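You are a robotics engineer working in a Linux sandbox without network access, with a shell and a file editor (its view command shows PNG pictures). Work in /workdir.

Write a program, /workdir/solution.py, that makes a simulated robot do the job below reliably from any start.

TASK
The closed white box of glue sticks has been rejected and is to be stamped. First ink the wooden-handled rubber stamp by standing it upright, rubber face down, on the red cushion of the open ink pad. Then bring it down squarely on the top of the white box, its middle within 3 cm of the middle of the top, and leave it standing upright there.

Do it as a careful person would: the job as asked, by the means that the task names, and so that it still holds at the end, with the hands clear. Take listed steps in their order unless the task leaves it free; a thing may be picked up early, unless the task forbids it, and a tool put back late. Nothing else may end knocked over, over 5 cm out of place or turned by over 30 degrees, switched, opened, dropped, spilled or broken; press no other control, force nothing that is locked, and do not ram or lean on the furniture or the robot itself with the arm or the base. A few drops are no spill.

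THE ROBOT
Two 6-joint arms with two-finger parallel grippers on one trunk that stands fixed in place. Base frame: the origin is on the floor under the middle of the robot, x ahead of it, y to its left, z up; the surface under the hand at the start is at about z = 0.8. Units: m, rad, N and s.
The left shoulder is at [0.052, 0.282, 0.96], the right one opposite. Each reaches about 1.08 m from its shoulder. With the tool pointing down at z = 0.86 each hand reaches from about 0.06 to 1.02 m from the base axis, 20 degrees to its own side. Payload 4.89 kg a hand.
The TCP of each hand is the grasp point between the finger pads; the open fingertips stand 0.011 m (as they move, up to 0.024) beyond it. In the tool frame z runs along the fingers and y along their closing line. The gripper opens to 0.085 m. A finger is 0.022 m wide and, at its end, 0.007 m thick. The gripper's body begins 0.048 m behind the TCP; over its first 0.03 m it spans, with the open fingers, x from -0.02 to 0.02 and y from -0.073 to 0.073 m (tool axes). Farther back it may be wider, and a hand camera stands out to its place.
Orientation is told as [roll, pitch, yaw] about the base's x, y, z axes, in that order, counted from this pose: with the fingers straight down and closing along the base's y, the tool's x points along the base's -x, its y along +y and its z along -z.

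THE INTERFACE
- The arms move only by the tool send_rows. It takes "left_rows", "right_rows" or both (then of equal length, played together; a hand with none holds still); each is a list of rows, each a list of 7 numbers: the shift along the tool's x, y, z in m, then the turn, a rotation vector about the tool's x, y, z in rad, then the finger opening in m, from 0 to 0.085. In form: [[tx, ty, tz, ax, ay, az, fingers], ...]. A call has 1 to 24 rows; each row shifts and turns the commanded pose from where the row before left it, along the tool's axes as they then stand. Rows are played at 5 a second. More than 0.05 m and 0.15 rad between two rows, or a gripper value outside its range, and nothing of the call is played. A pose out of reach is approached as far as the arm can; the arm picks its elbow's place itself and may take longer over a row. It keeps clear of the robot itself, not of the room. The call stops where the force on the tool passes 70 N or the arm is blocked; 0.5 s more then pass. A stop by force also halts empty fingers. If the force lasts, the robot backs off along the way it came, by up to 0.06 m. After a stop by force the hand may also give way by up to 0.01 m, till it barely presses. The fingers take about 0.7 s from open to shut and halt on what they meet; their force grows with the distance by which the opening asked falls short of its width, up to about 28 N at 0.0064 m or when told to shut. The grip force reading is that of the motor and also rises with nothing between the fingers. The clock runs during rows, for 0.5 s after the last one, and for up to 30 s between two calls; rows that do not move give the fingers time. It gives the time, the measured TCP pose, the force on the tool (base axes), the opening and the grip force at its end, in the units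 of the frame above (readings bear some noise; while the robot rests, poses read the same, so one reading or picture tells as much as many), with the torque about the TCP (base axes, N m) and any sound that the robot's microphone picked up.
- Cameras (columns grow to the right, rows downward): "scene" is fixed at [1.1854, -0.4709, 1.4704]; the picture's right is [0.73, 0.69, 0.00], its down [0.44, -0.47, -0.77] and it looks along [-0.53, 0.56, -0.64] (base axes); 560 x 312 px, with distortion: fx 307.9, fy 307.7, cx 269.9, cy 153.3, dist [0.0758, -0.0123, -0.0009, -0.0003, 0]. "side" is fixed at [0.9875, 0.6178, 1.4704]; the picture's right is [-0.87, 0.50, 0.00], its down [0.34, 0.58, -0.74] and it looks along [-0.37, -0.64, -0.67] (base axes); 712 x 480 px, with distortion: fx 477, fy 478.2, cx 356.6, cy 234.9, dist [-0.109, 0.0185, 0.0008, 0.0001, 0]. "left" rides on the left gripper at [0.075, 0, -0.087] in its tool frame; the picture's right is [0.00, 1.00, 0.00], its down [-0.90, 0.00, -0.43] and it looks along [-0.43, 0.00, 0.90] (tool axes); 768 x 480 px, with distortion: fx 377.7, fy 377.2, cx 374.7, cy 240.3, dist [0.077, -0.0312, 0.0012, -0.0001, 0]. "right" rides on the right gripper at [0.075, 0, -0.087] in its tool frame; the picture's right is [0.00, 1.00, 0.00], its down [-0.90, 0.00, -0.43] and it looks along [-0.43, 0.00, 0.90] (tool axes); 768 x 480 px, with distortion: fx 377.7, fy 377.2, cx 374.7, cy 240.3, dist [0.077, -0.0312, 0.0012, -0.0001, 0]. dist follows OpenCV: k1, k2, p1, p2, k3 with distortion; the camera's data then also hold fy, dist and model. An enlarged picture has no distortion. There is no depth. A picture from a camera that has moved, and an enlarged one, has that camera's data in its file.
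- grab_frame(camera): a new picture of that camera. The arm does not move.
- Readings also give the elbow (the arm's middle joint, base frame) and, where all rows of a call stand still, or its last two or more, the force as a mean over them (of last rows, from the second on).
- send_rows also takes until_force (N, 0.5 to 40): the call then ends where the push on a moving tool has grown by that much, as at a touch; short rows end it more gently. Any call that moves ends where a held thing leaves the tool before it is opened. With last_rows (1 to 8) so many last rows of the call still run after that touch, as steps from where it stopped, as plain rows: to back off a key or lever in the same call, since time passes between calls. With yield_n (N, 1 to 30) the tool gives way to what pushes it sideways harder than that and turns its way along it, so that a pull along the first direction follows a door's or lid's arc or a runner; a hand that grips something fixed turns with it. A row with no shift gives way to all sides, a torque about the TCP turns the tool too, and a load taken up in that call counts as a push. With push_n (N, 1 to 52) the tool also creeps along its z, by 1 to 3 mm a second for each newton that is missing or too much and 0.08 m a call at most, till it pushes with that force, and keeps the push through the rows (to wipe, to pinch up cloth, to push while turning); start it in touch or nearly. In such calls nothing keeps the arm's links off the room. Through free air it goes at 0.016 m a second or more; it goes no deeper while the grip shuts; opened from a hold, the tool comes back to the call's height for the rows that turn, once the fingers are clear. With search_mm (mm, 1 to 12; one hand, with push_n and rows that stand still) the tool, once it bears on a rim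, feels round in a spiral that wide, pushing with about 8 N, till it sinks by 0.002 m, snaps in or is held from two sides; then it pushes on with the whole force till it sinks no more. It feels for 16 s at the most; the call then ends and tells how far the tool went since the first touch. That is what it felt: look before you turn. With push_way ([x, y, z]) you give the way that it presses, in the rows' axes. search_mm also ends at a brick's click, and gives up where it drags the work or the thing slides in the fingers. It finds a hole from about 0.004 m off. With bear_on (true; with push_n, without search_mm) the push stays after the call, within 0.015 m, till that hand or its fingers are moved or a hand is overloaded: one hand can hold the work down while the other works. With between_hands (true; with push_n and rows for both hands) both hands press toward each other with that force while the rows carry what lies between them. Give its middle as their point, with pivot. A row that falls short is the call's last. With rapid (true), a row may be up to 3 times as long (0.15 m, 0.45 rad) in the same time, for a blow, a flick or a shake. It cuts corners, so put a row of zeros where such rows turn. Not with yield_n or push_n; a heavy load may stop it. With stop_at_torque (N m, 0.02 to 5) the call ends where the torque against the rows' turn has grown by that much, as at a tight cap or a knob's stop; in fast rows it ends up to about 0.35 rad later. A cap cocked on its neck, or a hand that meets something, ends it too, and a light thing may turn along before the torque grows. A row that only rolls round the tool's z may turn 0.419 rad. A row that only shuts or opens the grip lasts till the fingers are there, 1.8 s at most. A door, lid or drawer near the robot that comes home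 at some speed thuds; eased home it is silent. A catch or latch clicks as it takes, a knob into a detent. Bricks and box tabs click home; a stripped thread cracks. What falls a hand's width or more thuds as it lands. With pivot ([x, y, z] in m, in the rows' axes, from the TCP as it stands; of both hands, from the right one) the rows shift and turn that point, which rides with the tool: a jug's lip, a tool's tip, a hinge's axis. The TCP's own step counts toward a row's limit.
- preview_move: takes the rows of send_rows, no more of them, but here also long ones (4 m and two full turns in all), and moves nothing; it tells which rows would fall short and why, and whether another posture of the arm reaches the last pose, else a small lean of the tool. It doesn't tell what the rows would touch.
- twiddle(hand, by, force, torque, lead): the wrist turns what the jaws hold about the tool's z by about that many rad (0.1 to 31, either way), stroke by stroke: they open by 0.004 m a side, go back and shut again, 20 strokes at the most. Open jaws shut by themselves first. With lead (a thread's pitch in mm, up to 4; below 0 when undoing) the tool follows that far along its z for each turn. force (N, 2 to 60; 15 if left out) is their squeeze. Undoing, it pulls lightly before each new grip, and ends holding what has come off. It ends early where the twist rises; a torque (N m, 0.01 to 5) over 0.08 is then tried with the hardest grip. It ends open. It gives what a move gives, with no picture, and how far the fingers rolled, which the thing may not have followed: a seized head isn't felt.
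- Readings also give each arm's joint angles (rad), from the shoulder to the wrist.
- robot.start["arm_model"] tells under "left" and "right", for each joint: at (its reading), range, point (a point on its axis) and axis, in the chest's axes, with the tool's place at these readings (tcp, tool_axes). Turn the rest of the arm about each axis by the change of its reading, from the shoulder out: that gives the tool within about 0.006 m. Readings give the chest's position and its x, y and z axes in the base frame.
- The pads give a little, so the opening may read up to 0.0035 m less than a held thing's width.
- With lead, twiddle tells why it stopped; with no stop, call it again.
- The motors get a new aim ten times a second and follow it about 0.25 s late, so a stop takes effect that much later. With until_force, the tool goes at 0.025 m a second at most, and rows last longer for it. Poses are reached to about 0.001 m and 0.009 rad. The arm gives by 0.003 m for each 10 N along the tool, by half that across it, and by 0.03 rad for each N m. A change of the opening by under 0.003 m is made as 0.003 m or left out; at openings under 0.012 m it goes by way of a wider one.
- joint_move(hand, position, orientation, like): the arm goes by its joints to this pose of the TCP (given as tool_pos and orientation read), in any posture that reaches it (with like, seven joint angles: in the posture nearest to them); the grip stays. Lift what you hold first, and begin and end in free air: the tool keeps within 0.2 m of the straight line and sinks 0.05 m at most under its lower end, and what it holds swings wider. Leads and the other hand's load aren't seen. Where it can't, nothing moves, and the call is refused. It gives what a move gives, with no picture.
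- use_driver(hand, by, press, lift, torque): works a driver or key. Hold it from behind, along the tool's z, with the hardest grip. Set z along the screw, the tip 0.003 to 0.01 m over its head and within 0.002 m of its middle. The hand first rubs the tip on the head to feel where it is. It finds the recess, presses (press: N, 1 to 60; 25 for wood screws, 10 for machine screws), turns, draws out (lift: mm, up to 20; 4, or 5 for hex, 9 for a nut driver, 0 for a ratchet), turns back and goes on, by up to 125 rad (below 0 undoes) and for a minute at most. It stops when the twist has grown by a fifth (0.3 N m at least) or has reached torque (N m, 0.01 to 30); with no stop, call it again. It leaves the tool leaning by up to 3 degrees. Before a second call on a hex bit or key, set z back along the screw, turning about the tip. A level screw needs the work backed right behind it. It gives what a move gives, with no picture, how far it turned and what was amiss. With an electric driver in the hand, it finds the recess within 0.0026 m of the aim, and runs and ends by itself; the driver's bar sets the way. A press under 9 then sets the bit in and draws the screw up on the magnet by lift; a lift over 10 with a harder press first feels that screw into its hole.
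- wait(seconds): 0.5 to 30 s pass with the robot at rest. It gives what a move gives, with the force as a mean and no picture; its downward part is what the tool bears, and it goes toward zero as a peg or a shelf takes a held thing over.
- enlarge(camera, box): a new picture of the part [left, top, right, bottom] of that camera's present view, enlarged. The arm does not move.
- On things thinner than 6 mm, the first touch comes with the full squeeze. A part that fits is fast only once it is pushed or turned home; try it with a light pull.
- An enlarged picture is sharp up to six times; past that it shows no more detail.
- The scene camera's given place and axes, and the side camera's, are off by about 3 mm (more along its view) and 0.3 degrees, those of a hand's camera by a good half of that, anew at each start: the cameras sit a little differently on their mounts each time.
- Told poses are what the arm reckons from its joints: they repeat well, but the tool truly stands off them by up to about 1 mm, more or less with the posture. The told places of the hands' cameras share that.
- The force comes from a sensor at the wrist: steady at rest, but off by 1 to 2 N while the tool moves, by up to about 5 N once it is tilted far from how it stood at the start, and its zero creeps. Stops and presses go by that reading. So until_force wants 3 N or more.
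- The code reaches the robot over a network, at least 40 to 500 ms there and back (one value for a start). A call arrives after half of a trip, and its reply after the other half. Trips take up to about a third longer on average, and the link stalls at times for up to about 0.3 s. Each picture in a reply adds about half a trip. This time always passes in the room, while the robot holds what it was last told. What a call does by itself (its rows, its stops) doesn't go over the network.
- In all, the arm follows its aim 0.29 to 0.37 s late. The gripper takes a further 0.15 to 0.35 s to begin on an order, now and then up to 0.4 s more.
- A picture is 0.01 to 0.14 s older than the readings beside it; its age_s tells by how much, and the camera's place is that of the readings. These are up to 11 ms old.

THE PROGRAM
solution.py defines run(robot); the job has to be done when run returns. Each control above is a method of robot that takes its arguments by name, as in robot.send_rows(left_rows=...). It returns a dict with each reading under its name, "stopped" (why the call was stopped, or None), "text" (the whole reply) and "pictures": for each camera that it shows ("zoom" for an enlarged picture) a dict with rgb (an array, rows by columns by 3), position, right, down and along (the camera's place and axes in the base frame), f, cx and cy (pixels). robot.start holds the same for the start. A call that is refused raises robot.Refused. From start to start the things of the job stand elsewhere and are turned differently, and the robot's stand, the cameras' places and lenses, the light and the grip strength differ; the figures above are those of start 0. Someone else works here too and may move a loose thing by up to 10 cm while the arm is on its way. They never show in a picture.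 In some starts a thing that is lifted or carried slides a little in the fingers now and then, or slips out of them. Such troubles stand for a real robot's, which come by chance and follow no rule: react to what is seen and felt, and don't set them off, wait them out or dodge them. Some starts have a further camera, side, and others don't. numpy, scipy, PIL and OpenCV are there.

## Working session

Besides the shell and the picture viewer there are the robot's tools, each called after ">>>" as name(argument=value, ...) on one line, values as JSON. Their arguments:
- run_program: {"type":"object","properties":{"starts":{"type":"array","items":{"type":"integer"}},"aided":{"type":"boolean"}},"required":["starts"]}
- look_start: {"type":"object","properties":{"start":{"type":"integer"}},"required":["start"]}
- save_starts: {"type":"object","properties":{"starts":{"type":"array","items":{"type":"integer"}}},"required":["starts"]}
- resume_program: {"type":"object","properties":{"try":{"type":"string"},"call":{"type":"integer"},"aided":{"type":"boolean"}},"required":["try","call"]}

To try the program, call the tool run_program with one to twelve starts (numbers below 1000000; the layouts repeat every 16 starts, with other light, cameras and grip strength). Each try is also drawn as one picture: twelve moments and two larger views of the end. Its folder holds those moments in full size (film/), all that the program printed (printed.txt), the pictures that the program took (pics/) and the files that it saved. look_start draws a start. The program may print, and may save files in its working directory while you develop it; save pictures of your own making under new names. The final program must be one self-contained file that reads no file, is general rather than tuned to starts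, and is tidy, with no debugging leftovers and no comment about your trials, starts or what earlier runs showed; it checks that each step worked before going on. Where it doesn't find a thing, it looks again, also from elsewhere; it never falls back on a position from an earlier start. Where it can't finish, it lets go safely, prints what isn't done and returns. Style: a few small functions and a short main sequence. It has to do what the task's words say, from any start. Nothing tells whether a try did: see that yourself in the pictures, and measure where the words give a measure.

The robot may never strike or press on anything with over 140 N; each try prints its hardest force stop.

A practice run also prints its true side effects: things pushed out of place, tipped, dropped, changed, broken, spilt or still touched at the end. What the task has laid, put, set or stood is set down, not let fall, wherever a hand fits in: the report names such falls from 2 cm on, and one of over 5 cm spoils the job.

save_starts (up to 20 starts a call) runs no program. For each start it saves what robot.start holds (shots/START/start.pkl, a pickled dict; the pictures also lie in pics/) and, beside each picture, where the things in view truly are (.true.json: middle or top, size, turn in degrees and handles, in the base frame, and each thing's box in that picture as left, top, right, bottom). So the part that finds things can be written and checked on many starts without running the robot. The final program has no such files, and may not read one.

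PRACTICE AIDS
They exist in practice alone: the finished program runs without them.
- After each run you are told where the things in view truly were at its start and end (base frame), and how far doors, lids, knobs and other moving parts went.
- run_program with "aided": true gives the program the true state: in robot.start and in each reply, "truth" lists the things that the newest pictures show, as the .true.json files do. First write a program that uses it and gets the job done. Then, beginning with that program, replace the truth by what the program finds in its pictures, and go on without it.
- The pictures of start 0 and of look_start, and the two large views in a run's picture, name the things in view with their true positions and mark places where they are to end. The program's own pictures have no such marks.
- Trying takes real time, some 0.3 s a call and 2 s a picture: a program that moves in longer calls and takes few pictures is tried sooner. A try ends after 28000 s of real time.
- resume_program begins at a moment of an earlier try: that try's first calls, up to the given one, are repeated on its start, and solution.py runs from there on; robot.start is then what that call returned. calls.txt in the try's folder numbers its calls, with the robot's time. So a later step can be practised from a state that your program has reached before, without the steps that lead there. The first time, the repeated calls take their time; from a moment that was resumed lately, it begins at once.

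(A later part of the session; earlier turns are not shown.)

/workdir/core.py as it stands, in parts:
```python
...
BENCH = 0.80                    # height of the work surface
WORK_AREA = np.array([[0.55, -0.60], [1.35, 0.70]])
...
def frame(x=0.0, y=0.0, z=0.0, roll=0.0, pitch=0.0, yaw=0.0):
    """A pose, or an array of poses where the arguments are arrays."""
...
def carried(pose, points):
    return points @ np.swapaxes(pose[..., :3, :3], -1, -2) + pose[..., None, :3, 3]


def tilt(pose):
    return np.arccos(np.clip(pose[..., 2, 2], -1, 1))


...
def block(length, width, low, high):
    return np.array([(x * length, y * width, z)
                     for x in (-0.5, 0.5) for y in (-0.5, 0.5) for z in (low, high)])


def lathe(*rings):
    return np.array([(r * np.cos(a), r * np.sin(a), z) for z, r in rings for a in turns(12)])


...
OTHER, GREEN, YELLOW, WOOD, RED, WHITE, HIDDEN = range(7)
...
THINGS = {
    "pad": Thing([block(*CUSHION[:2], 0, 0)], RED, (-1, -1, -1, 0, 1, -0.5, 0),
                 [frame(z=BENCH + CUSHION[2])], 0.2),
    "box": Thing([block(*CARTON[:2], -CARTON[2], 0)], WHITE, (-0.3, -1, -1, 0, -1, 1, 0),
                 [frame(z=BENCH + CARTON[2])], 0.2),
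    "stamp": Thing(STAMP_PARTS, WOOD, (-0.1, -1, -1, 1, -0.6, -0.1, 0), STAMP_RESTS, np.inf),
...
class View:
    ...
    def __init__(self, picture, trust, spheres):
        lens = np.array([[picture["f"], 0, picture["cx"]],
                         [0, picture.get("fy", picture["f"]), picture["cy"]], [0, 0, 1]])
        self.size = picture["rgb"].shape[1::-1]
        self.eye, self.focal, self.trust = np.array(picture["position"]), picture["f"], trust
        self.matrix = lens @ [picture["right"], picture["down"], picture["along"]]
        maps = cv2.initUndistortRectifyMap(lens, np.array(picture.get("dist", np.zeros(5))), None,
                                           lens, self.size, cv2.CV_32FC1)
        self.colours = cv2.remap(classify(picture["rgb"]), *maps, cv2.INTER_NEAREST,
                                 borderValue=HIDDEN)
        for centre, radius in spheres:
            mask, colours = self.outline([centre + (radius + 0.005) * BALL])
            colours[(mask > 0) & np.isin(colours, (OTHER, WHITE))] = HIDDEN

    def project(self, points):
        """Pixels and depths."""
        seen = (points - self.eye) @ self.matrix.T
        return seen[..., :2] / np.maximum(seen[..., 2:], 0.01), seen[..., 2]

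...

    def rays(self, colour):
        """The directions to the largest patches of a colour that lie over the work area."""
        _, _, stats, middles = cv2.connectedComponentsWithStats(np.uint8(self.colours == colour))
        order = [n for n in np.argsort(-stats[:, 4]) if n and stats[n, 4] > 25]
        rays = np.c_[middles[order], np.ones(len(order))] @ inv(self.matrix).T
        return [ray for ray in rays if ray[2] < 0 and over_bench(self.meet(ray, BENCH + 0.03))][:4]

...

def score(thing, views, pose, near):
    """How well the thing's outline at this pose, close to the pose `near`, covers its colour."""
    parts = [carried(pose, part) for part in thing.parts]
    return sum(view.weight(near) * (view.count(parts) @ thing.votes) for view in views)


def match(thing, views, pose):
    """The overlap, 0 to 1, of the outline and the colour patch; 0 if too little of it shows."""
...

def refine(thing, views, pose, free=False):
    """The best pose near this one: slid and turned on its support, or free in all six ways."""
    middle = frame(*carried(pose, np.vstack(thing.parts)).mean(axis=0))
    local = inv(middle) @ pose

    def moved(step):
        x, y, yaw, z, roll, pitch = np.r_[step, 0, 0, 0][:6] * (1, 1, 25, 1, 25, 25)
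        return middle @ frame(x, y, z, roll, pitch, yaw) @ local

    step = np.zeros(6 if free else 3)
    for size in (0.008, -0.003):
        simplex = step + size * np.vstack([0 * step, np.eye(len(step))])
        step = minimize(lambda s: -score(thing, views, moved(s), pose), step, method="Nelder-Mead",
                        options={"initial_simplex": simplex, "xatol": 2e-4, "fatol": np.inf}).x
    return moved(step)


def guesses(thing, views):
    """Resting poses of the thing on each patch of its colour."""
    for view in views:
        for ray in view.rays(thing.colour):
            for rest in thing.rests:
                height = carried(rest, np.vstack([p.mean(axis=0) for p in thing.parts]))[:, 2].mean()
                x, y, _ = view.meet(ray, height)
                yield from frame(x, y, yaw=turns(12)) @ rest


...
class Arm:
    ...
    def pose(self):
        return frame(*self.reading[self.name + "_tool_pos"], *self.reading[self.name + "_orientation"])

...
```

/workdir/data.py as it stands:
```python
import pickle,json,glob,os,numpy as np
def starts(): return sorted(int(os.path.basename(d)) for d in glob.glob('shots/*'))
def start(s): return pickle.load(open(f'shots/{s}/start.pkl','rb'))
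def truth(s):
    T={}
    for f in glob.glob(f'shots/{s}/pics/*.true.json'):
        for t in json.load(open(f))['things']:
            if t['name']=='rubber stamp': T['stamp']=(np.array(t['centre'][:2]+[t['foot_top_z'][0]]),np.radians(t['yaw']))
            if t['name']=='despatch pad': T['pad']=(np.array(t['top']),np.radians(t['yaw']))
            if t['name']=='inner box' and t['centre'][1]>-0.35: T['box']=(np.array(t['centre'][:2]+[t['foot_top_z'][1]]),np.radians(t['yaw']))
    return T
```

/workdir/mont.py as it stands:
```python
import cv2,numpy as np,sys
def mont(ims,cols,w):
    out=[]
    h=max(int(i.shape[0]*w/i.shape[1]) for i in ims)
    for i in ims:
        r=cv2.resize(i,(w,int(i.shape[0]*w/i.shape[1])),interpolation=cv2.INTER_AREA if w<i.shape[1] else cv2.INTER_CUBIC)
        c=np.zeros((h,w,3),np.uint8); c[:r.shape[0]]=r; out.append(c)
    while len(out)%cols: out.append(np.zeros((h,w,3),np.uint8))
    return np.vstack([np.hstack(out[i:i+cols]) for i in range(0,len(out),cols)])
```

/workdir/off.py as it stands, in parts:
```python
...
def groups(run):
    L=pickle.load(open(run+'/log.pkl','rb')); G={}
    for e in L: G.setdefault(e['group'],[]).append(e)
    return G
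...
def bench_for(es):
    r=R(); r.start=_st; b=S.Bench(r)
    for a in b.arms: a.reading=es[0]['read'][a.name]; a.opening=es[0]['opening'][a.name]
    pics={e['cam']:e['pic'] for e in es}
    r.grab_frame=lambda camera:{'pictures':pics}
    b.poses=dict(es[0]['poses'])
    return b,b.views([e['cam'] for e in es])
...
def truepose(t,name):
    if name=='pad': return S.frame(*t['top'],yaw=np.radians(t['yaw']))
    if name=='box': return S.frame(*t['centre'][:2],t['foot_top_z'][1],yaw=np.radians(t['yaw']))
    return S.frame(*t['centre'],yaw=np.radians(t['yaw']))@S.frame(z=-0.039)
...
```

View /workdir/v/a.png

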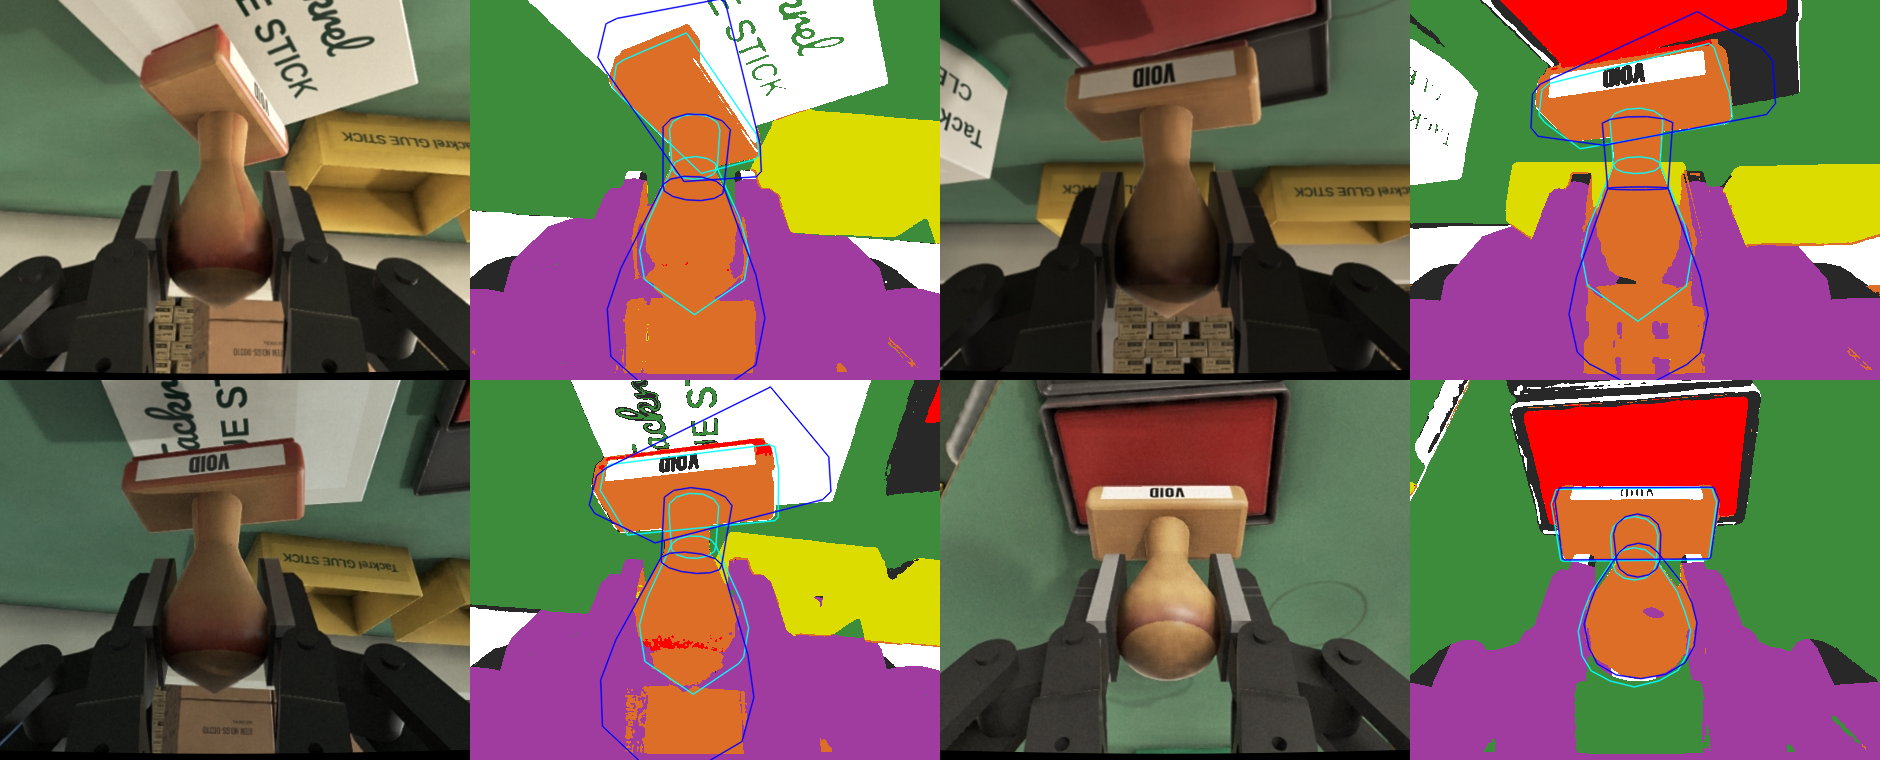

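```bash
cd /workdir && cat > t2.py <<'E'
from off import *
es=groups('runs/006_start8')[28]
print(es[0]['truth']['stamp'])
es=groups('runs/006_start12')[11]
print(es[0]['truth'])
n=0
for r in glob.glob('runs/00[56]*'):
    try: G=groups(r)
    except Exception as e: print(r,e); continue
    k=sum(any('hand' in e for e in es) for es in G.values()); print(r,len(G),k)
E
python3 t2.py; ls runs/006_start12; grep -n "g4[0-3] HELD" -B2 runs/006_start10/printed.txt | cut -c1-220
```

```text
{'name': 'rubber stamp', 'centre': [0.9, -0.054, 0.847], 'size': [0.062, 0.032, 0.078], 'yaw': -152.0, 'tilt': 20, 'foot_top_z': [0.799, 0.895], 'handles': [[0.907, -0.051, 0.868]]}
{'stamp': {'name': 'rubber stamp', 'centre': [1.041, -0.023, 0.816], 'size': [0.062, 0.032, 0.078], 'yaw': -133.0, 'tilt': 89, 'foot_top_z': [0.799, 0.832], 'handles': [[1.056, -0.038, 0.816]]}, 'pad': {'name': 'despatch pad', 'top': [1.091, 0.181, 0.814], 'size': [0.096, 0.058], 'yaw': 107.0}, 'box': {'name': 'inner box', 'centre': [0.958, -0.147, 0.83], 'size': [0.14, 0.115, 0.06], 'yaw': -87.0, 'tilt': 0, 'foot_top_z': [0.8, 0.86]}}
runs/006_start12 11 2
runs/006_start0 13 4
runs/006_start10 50 33
runs/006_start8 140 95
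runs/005_start12 13 0
runs/005_start0 19 0
calls.txt
film
film.png
log.pkl
pics
printed.txt
solution.py
196-   g39 box   (0.9931 -0.1439 0.8600 yaw -162.2 tilt 0.0) m=0.84 0.0s ERR [ 6.1 -2.9  0. ] mm yaw -1.2 truetilt 0
197-  #143 t=184.5 r n=12  pos [0.8676, -0.2157, 0.8716] ori [-0.299, -0.468, 0.449] F [-0.3, 0.6, 1.6] w 0.0311 el 1.41 j6 -0.29 
198:   g40 HELD* (0.8617 -0.2221 0.8187 yaw 116.6 tilt 5.3) m=0.94 (0.80) ERR [ 3.  -0.8  1.6] mm yaw -0.4 truetilt 5 | prior ERR [-10.   -1.8  12.8] mm yaw 2.7 truetilt 5
--
200-   g40 box   (0.9934 -0.1434 0.8600 yaw -162.4 tilt 0.0) m=0.82 0.0s ERR [ 6.4 -2.4  0. ] mm yaw -1.4 truetilt 0
201-  #146 t=187.2 r n=8  pos [0.854, -0.2181, 0.8651] ori [-0.229, -0.532, 0.482] F [0.3, 0.5, 1.3] w 0.0311 el 1.51 j6 -0.33 
202:   g41 HELD  (0.8498 -0.2205 0.8118 yaw 120.6 tilt 0.7) m=0.93 (0.93) ERR [ 3.2 -1.4  1.8] mm yaw -0.4 truetilt 1 | prior ERR [ 3.  -1.3  1.7] mm yaw -0.7 truetilt 1
--
206-STEP touch True
207-  #150 t=191.4 r n=6  pos [0.8544, -0.2184, 0.8946] ori [-0.229, -0.531, 0.482] F [-0.3, 0.5, 0.5] w 0.0300 el 1.49 j6 -0.33 
208:   g42 HELD* (0.8516 -0.2229 0.8317 yaw 121.4 tilt 1.4) m=0.93 (0.69) ERR [ 2.6 -2.1  1.7] mm yaw 0.4 truetilt 0 | prior ERR [ 2.4  0.4 11.2] mm yaw -0.7 truetilt 0
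--
210-   g42 box   (0.9937 -0.1423 0.8600 yaw -161.4 tilt 0.0) m=0.86 0.0s ERR [ 6.7 -1.3  0. ] mm yaw -0.4 truetilt 0
211-  #153 t=193.5 r n=5  pos [0.8544, -0.2153, 0.8745] ori [-0.218, -0.511, 0.449] F [-0.4, 0.0, 1.8] w 0.0300 el 1.48 j6 -0.30 
212:   g43 HELD  (0.8492 -0.2199 0.8121 yaw 119.1 tilt 2.2) m=0.93 (0.92) ERR [ 2.6 -1.5  2. ] mm yaw -0.9 truetilt 1 | prior ERR [ 2.  -1.9  1.7] mm yaw -0.2 truetilt 1
```

```bash
cd /workdir && sed -n 201,208p runs/006_start10/printed.txt | cut -c1-260; cat > t3.py <<'E'
from off import *
for r in ('runs/006_start8','runs/006_start10'):
  last=None
  for g,es in groups(r).items():
    h=[e for e in es if 'hand' in e]
    if not h: last=None; continue
    h=h[0]; t=es[-1]['truth']['stamp']; rd=h['read'][h['hand']]; n=h['hand']
    H=S.frame(*rd[n+'_tool_pos'],*rd[n+'_orientation'])
    k=(np.linalg.inv(H)@np.r_[t['handles'][0],1])[:3]*1000; c=(np.linalg.inv(H)@np.r_[t['centre'],1])[:3]*1000
    if last is None: print()
    last=1
    print(r[-7:],g,'handle',k.round(1),'centre',c.round(1),'w',rd[n+'_width'],'pitch',round(rd[n+'_orientation'][1],2))
E
python3 t3.py | awk 'NR<60 || NR>105'
```

```text
  #146 t=187.2 r n=8  pos [0.854, -0.2181, 0.8651] ori [-0.229, -0.532, 0.482] F [0.3, 0.5, 1.3] w 0.0311 el 1.51 j6 -0.33 
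   g41 HELD  (0.8498 -0.2205 0.8118 yaw 120.6 tilt 0.7) m=0.93 (0.93) ERR [ 3.2 -1.4  1.8] mm yaw -0.4 truetilt 1 | prior ERR [ 3.  -1.3  1.7] mm yaw -0.7 truetilt 1
   g41 pad   (0.9567 0.0298 0.8140 yaw 113.9 tilt 0.0) m=0.82 0.0s ERR [0.7 7.8 0. ] mm yaw -1.1 truetilt None
   g41 box   (0.9938 -0.1424 0.8600 yaw -161.4 tilt 0.0) m=0.81 0.0s ERR [ 6.8 -1.4  0. ] mm yaw -0.4 truetilt 0
  #149 t=189.6 r n=20 {'until_force': 4} pos [0.8539, -0.218, 0.8643] ori [-0.229, -0.531, 0.482] F [0.4, 0.4, 2.3] w 0.0300 el 1.51 j6 -0.33 stopped in row 7 (right hand): the force on the tool changed by as much as was asked; the commanded pose now l
STEP touch True
  #150 t=191.4 r n=6  pos [0.8544, -0.2184, 0.8946] ori [-0.229, -0.531, 0.482] F [-0.3, 0.5, 0.5] w 0.0300 el 1.49 j6 -0.33 
   g42 HELD* (0.8516 -0.2229 0.8317 yaw 121.4 tilt 1.4) m=0.93 (0.69) ERR [ 2.6 -2.1  1.7] mm yaw 0.4 truetilt 0 | prior ERR [ 2.4  0.4 11.2] mm yaw -0.7 truetilt 0

_start8 5 handle [ 0.8 -0.2  2. ] centre [ -3.   -0.2 -19.7] w 0.0312 pitch -0.18
_start8 6 handle [ 0.7 -0.5  2.6] centre [ -3.   -0.2 -19.1] w 0.0312 pitch -0.14

_start8 11 handle [1.2 1.  2.8] centre [ -9.7   0.9 -16.3] w 0.0307 pitch -0.52
_start8 12 handle [1.2 0.6 2.6] centre [ -9.3   1.  -15.7] w 0.0307 pitch -0.61
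_start8 13 handle [1.6 1.4 3.1] centre [-10.7   1.5 -13.9] w 0.0307 pitch -0.61
_start8 14 handle [2.5 1.4 4.7] centre [-10.3   1.6 -13.2] w 0.0304 pitch -0.6
_start8 15 handle [2.7 0.4 4.2] centre [ -9.8   1.4 -13.9] w 0.0304 pitch -0.6
_start8 16 handle [2.5 0.8 5.5] centre [ -9.9   1.9 -12.7] w 0.0304 pitch -0.59
_start8 17 handle [2.8 1.  5.2] centre [ -9.2   2.  -12. ] w 0.0304 pitch -0.61
_start8 18 handle [3.8 1.1 6.3] centre [ -8.7   2.2 -11.8] w 0.0304 pitch -0.6
_start8 19 handle [3.8 0.5 6.4] centre [ -9.3   1.9 -11.2] w 0.0304 pitch -0.59
_start8 20 handle [3.  1.  6.6] centre [ -9.8   2.4 -11.9] w 0.0304 pitch -0.37
_start8 21 handle [3.1 0.9 6.4] centre [ -9.5   2.  -11.6] w 0.0304 pitch -0.61
_start8 22 handle [3.5 0.2 6.6] centre [ -9.1   1.2 -11.4] w 0.0304 pitch -0.61

_start8 27 handle [2.1 0.7 1.3] centre [ -8.1   1.6 -17. ] w 0.0304 pitch -0.53
_start8 28 handle [2.3 0.9 2.8] centre [ -8.1   0.  -16.9] w 0.0299 pitch -0.14
_start8 29 handle [2.1 1.5 2.8] centre [ -7.4   0.1 -17.4] w 0.0299 pitch -0.25
_start8 30 handle [2.2 1.1 2.5] centre [ -7.2  -0.2 -16.8] w 0.0299 pitch -0.25
_start8 31 handle [1.6 0.6 2.3] centre [ -7.7   0.2 -17. ] w 0.0299 pitch -0.25
_start8 32 handle [1.6 0.6 2.5] centre [ -7.6   0.2 -16.8] w 0.0299 pitch -0.25
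_start8 33 handle [1.7 0.4 2.5] centre [ -7.5  -0.  -16.8] w 0.0299 pitch -0.25
_start8 34 handle [2.2 1.2 2.5] centre [ -8.2   0.1 -16.5] w 0.0299 pitch -0.25
_start8 35 handle [2.2 0.9 2.5] centre [ -7.2   0.6 -16.7] w 0.0299 pitch -0.26

_start8 40 handle [3.  0.2 0.9] centre [ -7.8   1.1 -18.3] w 0.0307 pitch -0.52
_start8 41 handle [3.  0.5 1.3] centre [ -7.8   1.  -18.3] w 0.0307 pitch -0.68
_start8 42 handle [4.3 0.8 1.4] centre [ -9.3   0.7 -15.9] w 0.0307 pitch -0.69
_start8 43 handle [4.7 0.9 2.3] centre [ -9.5   1.3 -14.5] w 0.0307 pitch -0.68
_start8 44 handle [5.1 0.5 2.3] centre [ -8.9   1.6 -14.6] w 0.0307 pitch -0.69
_start8 45 handle [5.2 1.2 2.9] centre [ -8.7   2.3 -14. ] w 0.0307 pitch -0.69
_start8 46 handle [5.8 0.8 3.2] centre [ -8.1   1.8 -13.9] w 0.0307 pitch -0.68
_start8 47 handle [5.6 1.  2.7] centre [ -7.6   2.  -13.5] w 0.0307 pitch -0.68
_start8 48 handle [5.1 0.7 3.8] centre [ -8.1   1.7 -13.8] w 0.0307 pitch -0.68
_start8 49 handle [5.3 0.6 3.4] centre [ -7.9   1.2 -14.2] w 0.0307 pitch -0.21
_start8 50 handle [5.8 0.4 4. ] centre [ -6.5   1.7 -14.2] w 0.0307 pitch -0.59
_start8 51 handle [5.1 0.1 4.5] centre [ -7.3   1.2 -13.6] w 0.0307 pitch -0.6

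_start8 56 handle [2.7 1.  1.4] centre [ -7.8   0.9 -16.9] w 0.0307 pitch -0.52
_start8 57 handle [2.6 0.5 2.5] centre [ -8.1   1.4 -17. ] w 0.0307 pitch -0.64
_start8 58 handle [3.4 1.2 2.6] centre [-10.    0.3 -14.8] w 0.0304 pitch -0.66
_start8 59 handle [3.3 1.2 2.3] centre [-10.    0.3 -15.1] w 0.0304 pitch -0.65
_start8 60 handle [4.3 1.1 3.2] centre [ -8.8   0.1 -14.4] w 0.0304 pitch -0.64
_start8 61 handle [3.7 1.3 3.1] centre [ -9.4   0.3 -14.5] w 0.0304 pitch -0.64
_start8 62 handle [4.6 1.2 4. ] centre [ -8.6   0.2 -13.6] w 0.0307 pitch -0.64
_start8 63 handle [4.5 0.3 4.3] centre [ -8.6  -0.7 -13.3] w 0.0304 pitch -0.64
_start8 64 handle [4.7 1.3 4.4] centre [ -8.6   0.3 -13.1] w 0.0304 pitch -0.65
_start8 65 handle [3.9 0.6 4.4] centre [ -9.4  -0.2 -12.7] w 0.0304 pitch -0.41
_start8 66 handle [3.8 0.9 5. ] centre [ -9.    0.4 -12.9] w 0.0304 pitch -0.58
_start8 67 handle [4.1 1.  4.1] centre [ -9.2  -0.2 -12.3] w 0.0304 pitch -0.58

_start8 72 handle [2.2 1.4 2.3] centre [ -8.9   1.4 -16.7] w 0.0304 pitch -0.53
_start8 73 handle [1.5 0.3 3.3] centre [ -4.5  -0.1 -18. ] w 0.0307 pitch -0.21
_start8 74 handle [1.8 0.  2.4] centre [ -4.8   0.6 -17.6] w 0.0307 pitch -0.28
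_start8 75 handle [2.2 1.1 2.3] centre [ -5.    0.7 -18.5] w 0.0307 pitch -0.29

_start8 80 handle [2.9 0.9 1.9] centre [ -8.1   0.9 -17.1] w 0.0304 pitch -0.53
_start8 139 handle [3.6 0.5 2. ] centre [ -7.4   0.9 -17.1] w 0.0304 pitch -0.57

start10 5 handle [3.6 0.5 0.3] centre [-10.4  -0.5 -16.7] w 0.03 pitch -0.69
start10 6 handle [ 3.4 -0.3  0.4] centre [-10.6  -0.2 -16.2] w 0.03 pitch -0.96
start10 7 handle [ 3.5 -0.4  0.4] centre [-11.   -0.2 -16.2] w 0.03 pitch -0.72
start10 8 handle [ 2.5 -0.1  1.8] centre [-11.4  -1.3 -14.1] w 0.03 pitch -0.75
start10 9 handle [2.2 0.4 2.5] centre [-11.6  -0.8 -14.8] w 0.03 pitch -0.75
start10 10 handle [ 2.5 -0.4  2.5] centre [-11.3  -0.6 -14.8] w 0.03 pitch -0.76
start10 11 handle [ 2.2 -0.2  2.2] centre [-11.5  -1.4 -15.2] w 0.03 pitch -0.75
start10 12 handle [ 3.  -0.2  2.8] centre [-10.8  -1.5 -14.5] w 0.03 pitch -0.75
start10 13 handle [3.  0.4 2.7] centre [-11.   -1.9 -14.5] w 0.03 pitch -0.74
start10 14 handle [2.3 0.6 2.8] centre [-11.   -1.6 -14.7] w 0.03 pitch -0.7
start10 15 handle [2.7 0.1 3. ] centre [-11.4  -1.8 -13.8] w 0.03 pitch -0.7
start10 16 handle [2.7 0.1 2.8] centre [-11.4  -1.9 -14.1] w 0.03 pitch -0.7
start10 17 handle [ 2.8 -0.2  3.3] centre [-11.4  -2.1 -13.6] w 0.03 pitch -0.7
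start10 18 handle [ 2.5 -0.4  2.4] centre [-11.   -2.2 -13.8] w 0.03 pitch -0.7
start10 19 handle [ 2.1 -0.1  2.6] centre [-10.6  -2.  -14.1] w 0.03 pitch -0.7
start10 20 handle [2.6 0.3 2.4] centre [-10.9  -1.6 -13.7] w 0.03 pitch -0.7

start10 25 handle [ 2.3 -0.1  2.2] centre [ -7.   -0.1 -17.7] w 0.0305 pitch -0.44
start10 26 handle [1.9 0.2 3. ] centre [ -7.3  -0.7 -17.1] w 0.0305 pitch -0.48

start10 31 handle [-2.4  0.4  5.3] centre [-13.5   0.6 -13.7] w 0.0305 pitch -0.53
start10 32 handle [-3.3  0.3  7.6] centre [-14.7   1.9 -11.4] w 0.0305 pitch -0.67
start10 33 handle [-3.9  0.6  7.3] centre [-14.2   1.1 -12.3] w 0.0305 pitch -0.56
start10 34 handle [-3.5 -0.3  7.3] centre [-14.2   1.8 -12.1] w 0.0305 pitch -0.65
start10 35 handle [-2.9  0.3  7.6] centre [-14.    1.3 -11.6] w 0.0305 pitch -0.65
start10 36 handle [-2.5  0.5  7.9] centre [-14.4   1.8 -10.6] w 0.0305 pitch -0.65
start10 37 handle [-3.   0.5  7.9] centre [-14.6   2.8 -10.8] w 0.0305 pitch -0.65
start10 38 handle [-3.   0.3  7.6] centre [-14.6   2.6 -11.1] w 0.0305 pitch -0.65
start10 39 handle [-2.9  0.   9.3] centre [-14.    4.5  -9.5] w 0.0311 pitch -0.65
start10 40 handle [-2.5 -0.   8.8] centre [-14.    4.2  -9.6] w 0.0311 pitch -0.47
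start10 41 handle [-2.7  0.5  8.8] centre [-13.9   4.8  -9.7] w 0.0311 pitch -0.53
start10 42 handle [-7.8  0.6  0.5] centre [-18.9   4.9 -18. ] w 0.03 pitch -0.53
start10 43 handle [-7.8  0.3  0.4] centre [-18.5   4.4 -18.3] w 0.03 pitch -0.51

start10 48 handle [-1.  -0.   3.3] centre [-10.3  -0.  -16.6] w 0.0308 pitch -0.44
start10 49 handle [-0.9  0.4  3.3] centre [-10.1   0.2 -16.7] w 0.0308 pitch -0.43
```

```bash
cd /workdir && python3 - <<'E'
import re
s=open('core.py').read()
s=s.replace('''            colours[(mask > 0) & np.isin(colours, (OTHER, WHITE))] = HIDDEN
''','''            colours[(mask > 0) & np.isin(colours, (OTHER, WHITE))] = HIDDEN
        rays = self.rays(np.indices(self.size, np.float32).T)
        beyond = (rays[..., 2] >= 0) | ~over_bench(self.meet(rays, BENCH))
        self.colours[beyond & (self.colours != GREEN)] = HIDDEN
''')
a=s.index("    def rays(self, colour):"); b=s.index("def score(")
s=s[:a]+'''    def rays(self, pixels):
        return pixels @ inv(self.matrix).T[:2] + inv(self.matrix).T[2]

    def meet(self, rays, height):
        return self.eye + rays * (height - self.eye[2]) / rays[..., 2:]

    def patches(self, colour):
        """The directions to the largest patches of a colour."""
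        _, _, stats, middles = cv2.connectedComponentsWithStats(np.uint8(self.colours == colour))
        return self.rays(middles[[n for n in np.argsort(-stats[:, 4]) if n and stats[n, 4] > 25][:4]])


def over_bench(points):
    return np.all((WORK_AREA[0] < points[..., :2]) & (points[..., :2] < WORK_AREA[1]), axis=-1)


'''+s[b:]
s=s.replace("for ray in view.rays(thing.colour):","for ray in view.patches(thing.colour):")
a=s.index("def refine("); b=s.index("def guesses(")
s=s[:a]+'''def refine(thing, views, pose, pivot=None, ways=(0, 1, 5)):
    """The best pose near this one, shifted (ways 0 to 2) and turned (3 to 5) in the pivot's frame.

    Unless told otherwise, the thing slides and turns on its support.
    """
    if pivot is None:
        pivot = frame(*carried(pose, np.vstack(thing.parts)).mean(axis=0))
    axes, local = np.diag([1, 1, 1, 25, 25, 25])[list(ways)], inv(pivot) @ pose

    def moved(step):
        return pivot @ frame(*step @ axes) @ local

    step = np.zeros(len(ways))
    for size in (0.008, -0.003):
        simplex = step + size * np.vstack([0 * step, np.eye(len(step))])
        step = minimize(lambda s: -score(thing, views, moved(s), pose), step, method="Nelder-Mead",
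                        options={"initial_simplex": simplex, "xatol": 2e-4, "fatol": np.inf}).x
    return moved(step)


'''+s[b:]
open('core.py','w').write(s)
E
cat > hb.py <<'E'
from off import *
from numpy.linalg import inv,norm
from scipy.spatial.transform import Rotation as Ro
import os
def truestamp(t):
    c=np.array(t['centre']); ax=np.array(t['handles'][0])-c; ax/=norm(ax)
    # keep the direction of the lean, take its size from the told tilt
    h=ax[:2]/max(norm(ax[:2]),1e-9); tl=np.radians(t['tilt']); z=np.r_[h*np.sin(tl),np.cos(tl)]
    yw=np.radians(t['yaw']); x=np.array([np.cos(yw),np.sin(yw),0.]); x[2]=-(x@z)/z[2]; x/=norm(x)
    P=np.eye(4); P[:3,:3]=np.c_[x,np.cross(z,x),z]; P[:3,3]=c
    return P@S.frame(z=-0.039)
def held(runs,step=1):
    out=[]
    for r in runs:
        n=0
        for g,es in groups(r).items():
            h=[e for e in es if 'hand' in e]
            if not h: continue
            n+=1
            if n%step and len(out)>0 and r in('runs/006_start8','runs/006_start10'): continue
            b,vs=bench_for(es); i=['left','right'].index(h[0]['hand'])
            out.append(dict(run=r,g=g,arm=b.arms[i],views=vs,i=i,true=truestamp(es[-1]['truth']['stamp']),grasp=h[0]['grasp'],pic=es[i]['pic']))
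    return out
def errs(p,T):
    d=(p[:3,3]-T[:3,3])*1000
    tl=np.degrees(np.arccos(np.clip(p[:3,2]@T[:3,2],-1,1)))
    l=inv(T)@p; yw=(np.degrees(np.arctan2(l[1,0],l[0,0]))+90)%180-90
    return np.r_[norm(d[:2]),d[2],tl,yw]
def report(name,E):
    E=np.array(E); A=np.abs(E)
    print('%-26s xy med %.1f p90 %.1f max %.1f | z mean %.1f p90 %.1f max %.1f | tilt med %.1f p90 %.1f max %.1f | yaw p90 %.1f max %.1f'%(name,np.median(A[:,0]),np.percentile(A[:,0],90),A[:,0].max(),E[:,1].mean(),np.percentile(A[:,1],90),A[:,1].max(),np.median(A[:,2]),np.percentile(A[:,2],90),A[:,2].max(),np.percentile(A[:,3],90),A[:,3].max()))
E
cat > t4.py <<'E'
from hb import *
import time
t=time.time()
H=held(['runs/006_start0','runs/006_start12','runs/006_start10','runs/006_start8'],3); print(len(H),time.time()-t)
st=S.THINGS['stamp']
def fit(h,p,thing,both=False,ways=(0,2,3,4,5)):
    pv=h['arm'].pose.copy(); pv[:3,3]=(p@S.frame(z=S.KNOB))[:3,3]
    return S.refine(thing,h['views'] if both else [h['views'][h['i']]],p,pv,ways)
def centred(h):
    T=h['true']; k=inv(h['arm'].pose)@T@S.frame(z=S.KNOB)
    return T
for nm,votes,both in (('base',st.votes,False),('base both',st.votes,True),('w-.4',(-0.4,-1,-1,1,-0.6,-0.4,0),False),('w-.4 both',(-0.4,-1,-1,1,-0.6,-0.4,0),True),('w-.7',(-0.7,-1,-1,1,-0.6,-0.7,0),False)):
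    th=st._replace(votes=votes)
    for pn,f in (('same',lambda h:h['true']),('slid',lambda h:S.frame(z=0.010)@h['true'])):
        report(nm+' '+pn,[errs(fit(h,f(h),th,both),h['true']) for h in H])
E
python3 t4.py
```

```text
48 6.57451057434082
base same                  xy med 6.2 p90 9.3 max 15.8 | z mean 2.3 p90 4.2 max 11.2 | tilt med 2.9 p90 6.0 max 10.7 | yaw p90 4.2 max 17.3
base slid                  xy med 6.8 p90 10.7 max 12.8 | z mean 3.1 p90 5.3 max 12.8 | tilt med 3.6 p90 8.1 max 12.1 | yaw p90 4.5 max 11.7
base both same             xy med 3.6 p90 5.9 max 7.6 | z mean -0.7 p90 3.3 max 4.2 | tilt med 3.6 p90 5.1 max 6.9 | yaw p90 3.6 max 12.2
base both slid             xy med 3.1 p90 5.1 max 8.2 | z mean -0.8 p90 4.2 max 5.0 | tilt med 3.6 p90 7.1 max 8.6 | yaw p90 6.8 max 13.9
w-.4 same                  xy med 5.1 p90 8.0 max 9.7 | z mean 1.4 p90 2.6 max 5.9 | tilt med 3.3 p90 9.8 max 22.6 | yaw p90 4.9 max 17.3
w-.4 slid                  xy med 5.5 p90 8.0 max 11.2 | z mean 2.1 p90 3.9 max 5.4 | tilt med 3.6 p90 8.0 max 25.9 | yaw p90 5.4 max 9.1
w-.4 both same             xy med 4.0 p90 6.0 max 6.3 | z mean -1.0 p90 3.6 max 4.8 | tilt med 4.2 p90 5.6 max 7.8 | yaw p90 5.0 max 11.4
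w-.4 both slid             xy med 3.7 p90 6.1 max 7.4 | z mean -1.0 p90 4.0 max 5.7 | tilt med 4.1 p90 8.1 max 12.0 | yaw p90 7.7 max 15.0
w-.7 same                  xy med 5.3 p90 9.7 max 13.9 | z mean 0.8 p90 2.3 max 2.8 | tilt med 4.3 p90 9.2 max 24.2 | yaw p90 6.4 max 17.3
w-.7 slid                  xy med 4.6 p90 8.7 max 15.2 | z mean 1.1 p90 2.8 max 6.1 | tilt med 3.9 p90 10.8 max 27.4 | yaw p90 7.4 max 10.0
```

```bash
cd /workdir && cat > t5.py <<'E'
from hb import *
H=held(['runs/006_start0','runs/006_start12','runs/006_start10','runs/006_start8'],6)
ims=[]
for h in H[:24:2]:
    v=h['views'][h['i']]; im=und(h['pic']); lab=PAL[v.colours]
    im2=cv2.resize(im,None,fx=2,fy=2,interpolation=cv2.INTER_CUBIC)
    for p in S.STAMP_PARTS:
        px,d=v.project(S.carried(h['true'],p)); cv2.polylines(im2,[cv2.convexHull(np.int32((px*2+.5)*16))],True,(255,255,0),1,cv2.LINE_AA,4)
    ims.append(im2[220:880,460:1060])
cv2.imwrite('v/a.png',mont(ims,4,480))
E
python3 t5.py
```

```text
(no output)
```

View /workdir/v/a.png

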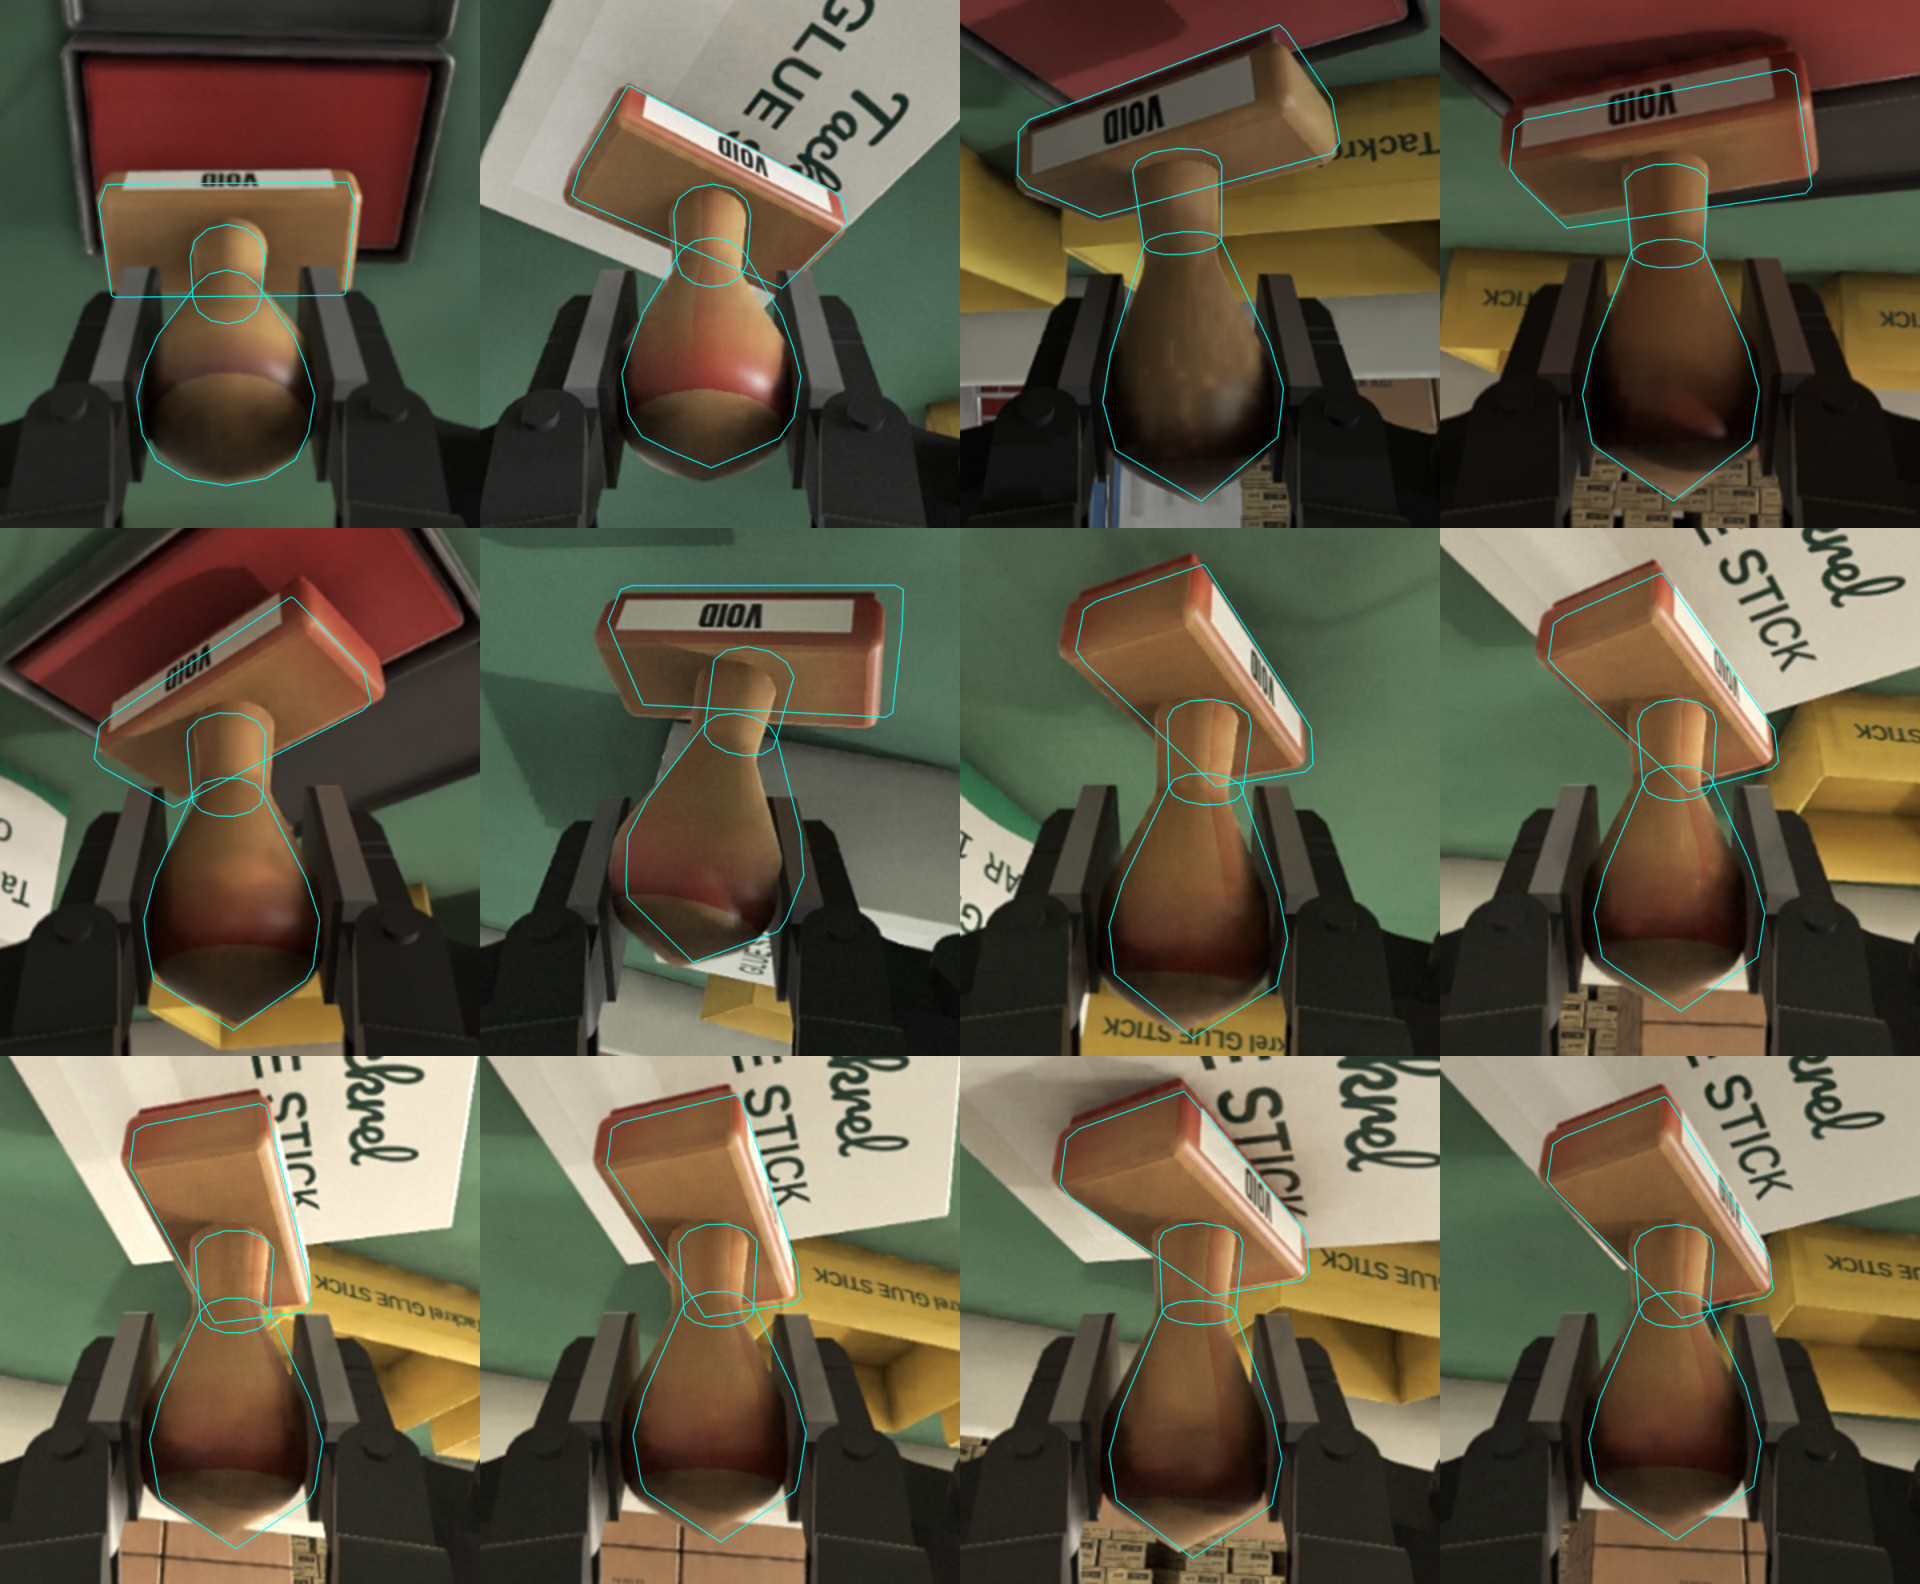

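```bash
cd /workdir && cat > t6.py <<'E'
from hb import *
import pickle
def resting(runs,maxn=9):
    out=[]
    for r in runs:
        n=0
        for g,es in groups(r).items():
            if any('hand' in e for e in es) or len(es)!=2: continue
            t=es[-1]['truth']['stamp']
            if t['tilt']>1: continue
            n+=1
            if n>maxn: break
            b,vs=bench_for(es); T=truepose(t,'stamp')
            i=int(np.argmin([norm(v.eye-T[:3,3]) for v in vs]))
            out.append(dict(run=r,g=g,views=vs,i=i,true=T,arm=b.arms[i]))
    return out
if __name__=='__main__':
  Rr=resting(['runs/006_start0','runs/006_start12','runs/006_start10','runs/006_start8','runs/005_start0','runs/005_start12'])
  print(len(Rr))
  def model(L=0.060,W=0.027,z0=0.002,z1=0.0175,rn=0.0075,top=0.078,r69=0.014):
    return [np.vstack([S.block(L-0.003,W-0.003,z0,z1),S.block(L,W,z0+0.003,z1-0.0025)]),S.lathe((0.017,rn+0.0015),(0.033,rn)),S.lathe((0.033,rn),(0.053,0.0145),(S.KNOB,0.016),(0.069,r69),(top,0))]
  for nm,kw,votes in (('cur',{},None),('62x28',dict(L=.062,W=.028),None),('62x28 z0',dict(L=.062,W=.028,z0=0.0),None),('62x29 z0 rn8',dict(L=.062,W=.029,z0=0.0,rn=.008),None),('62x28 z0 v.3',dict(L=.062,W=.028,z0=0.0),(-0.3,-1,-1,1,-0.6,-0.3,0)),('62x28 z0 v.3 r1',dict(L=.062,W=.028,z0=0.0),(-0.3,-1,-1,1,-0.3,-0.3,0))):
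    th=S.THINGS['stamp']._replace(parts=model(**kw))
    if votes: th=th._replace(votes=votes)
    E=[]
    for h in Rr:
        p=S.refine(th,h['views'],h['true']); d=(p-h['true'])[:2,3]*1000
        u=(h['true'][:2,3]-h['views'][h['i']].eye[:2]); u/=norm(u)
        E.append((d@u,d[0]*-u[1]+d[1]*u[0],S.match(th,h['views'],p),S.tilt(h['arm'].pose)))
    E=np.array(E)
    print('%-16s range mean %.1f sd %.1f max %.1f | lat sd %.1f | match %.3f min %.2f'%(nm,E[:,0].mean(),E[:,0].std(),np.abs(E[:,0]).max(),E[:,1].std(),E[:,2].mean(),E[:,2].min()))
    print('    ',' '.join('%s:%.1f'%(h['run'][-2:],e[0]) for h,e in list(zip(Rr,E))[2::3]))
E
python3 t6.py
```

```text
45
cur              range mean 0.4 sd 2.6 max 6.3 | lat sd 1.2 | match 0.907 min 0.82
     t0:-1.5 t0:2.7 12:3.0 12:6.3 10:-3.1 10:-0.8 10:5.4 t8:-1.0 t8:-0.4 t8:-1.6 t0:-1.3 t0:-2.6 t0:-2.9 12:3.2 12:1.4
62x28            range mean 0.5 sd 2.7 max 6.4 | lat sd 1.2 | match 0.912 min 0.82
     t0:-1.6 t0:2.3 12:3.9 12:6.4 10:-3.8 10:-1.2 10:4.6 t8:-1.2 t8:0.4 t8:-1.2 t0:-1.5 t0:-2.2 t0:-2.4 12:3.6 12:5.1
62x28 z0         range mean 1.0 sd 3.0 max 6.1 | lat sd 1.2 | match 0.908 min 0.81
     t0:-1.5 t0:2.5 12:4.9 12:5.5 10:-3.0 10:-0.3 10:6.1 t8:-0.7 t8:1.0 t8:-0.2 t0:-1.5 t0:-2.2 t0:-1.8 12:5.1 12:6.0
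62x29 z0 rn8     range mean 1.2 sd 3.0 max 6.5 | lat sd 1.1 | match 0.903 min 0.80
     t0:-1.3 t0:2.5 12:5.2 12:6.3 10:-2.8 10:-0.9 10:6.5 t8:-0.1 t8:1.1 t8:-0.2 t0:-1.5 t0:-1.8 t0:-1.4 12:5.8 12:6.5
62x28 z0 v.3     range mean 1.2 sd 3.1 max 6.2 | lat sd 1.2 | match 0.888 min 0.75
     t0:-1.5 t0:2.9 12:5.3 12:6.2 10:-2.1 10:-0.2 10:6.1 t8:-0.6 t8:1.0 t8:-0.1 t0:-1.5 t0:-2.1 t0:-2.0 12:5.7 12:5.9
62x28 z0 v.3 r1  range mean 1.1 sd 2.9 max 6.0 | lat sd 1.2 | match 0.893 min 0.78
     t0:-1.5 t0:2.9 12:5.3 12:5.3 10:-2.1 10:-0.2 10:5.2 t8:-0.6 t8:1.0 t8:-0.1 t0:-1.5 t0:-2.2 t0:-1.9 12:5.3 12:6.0
```

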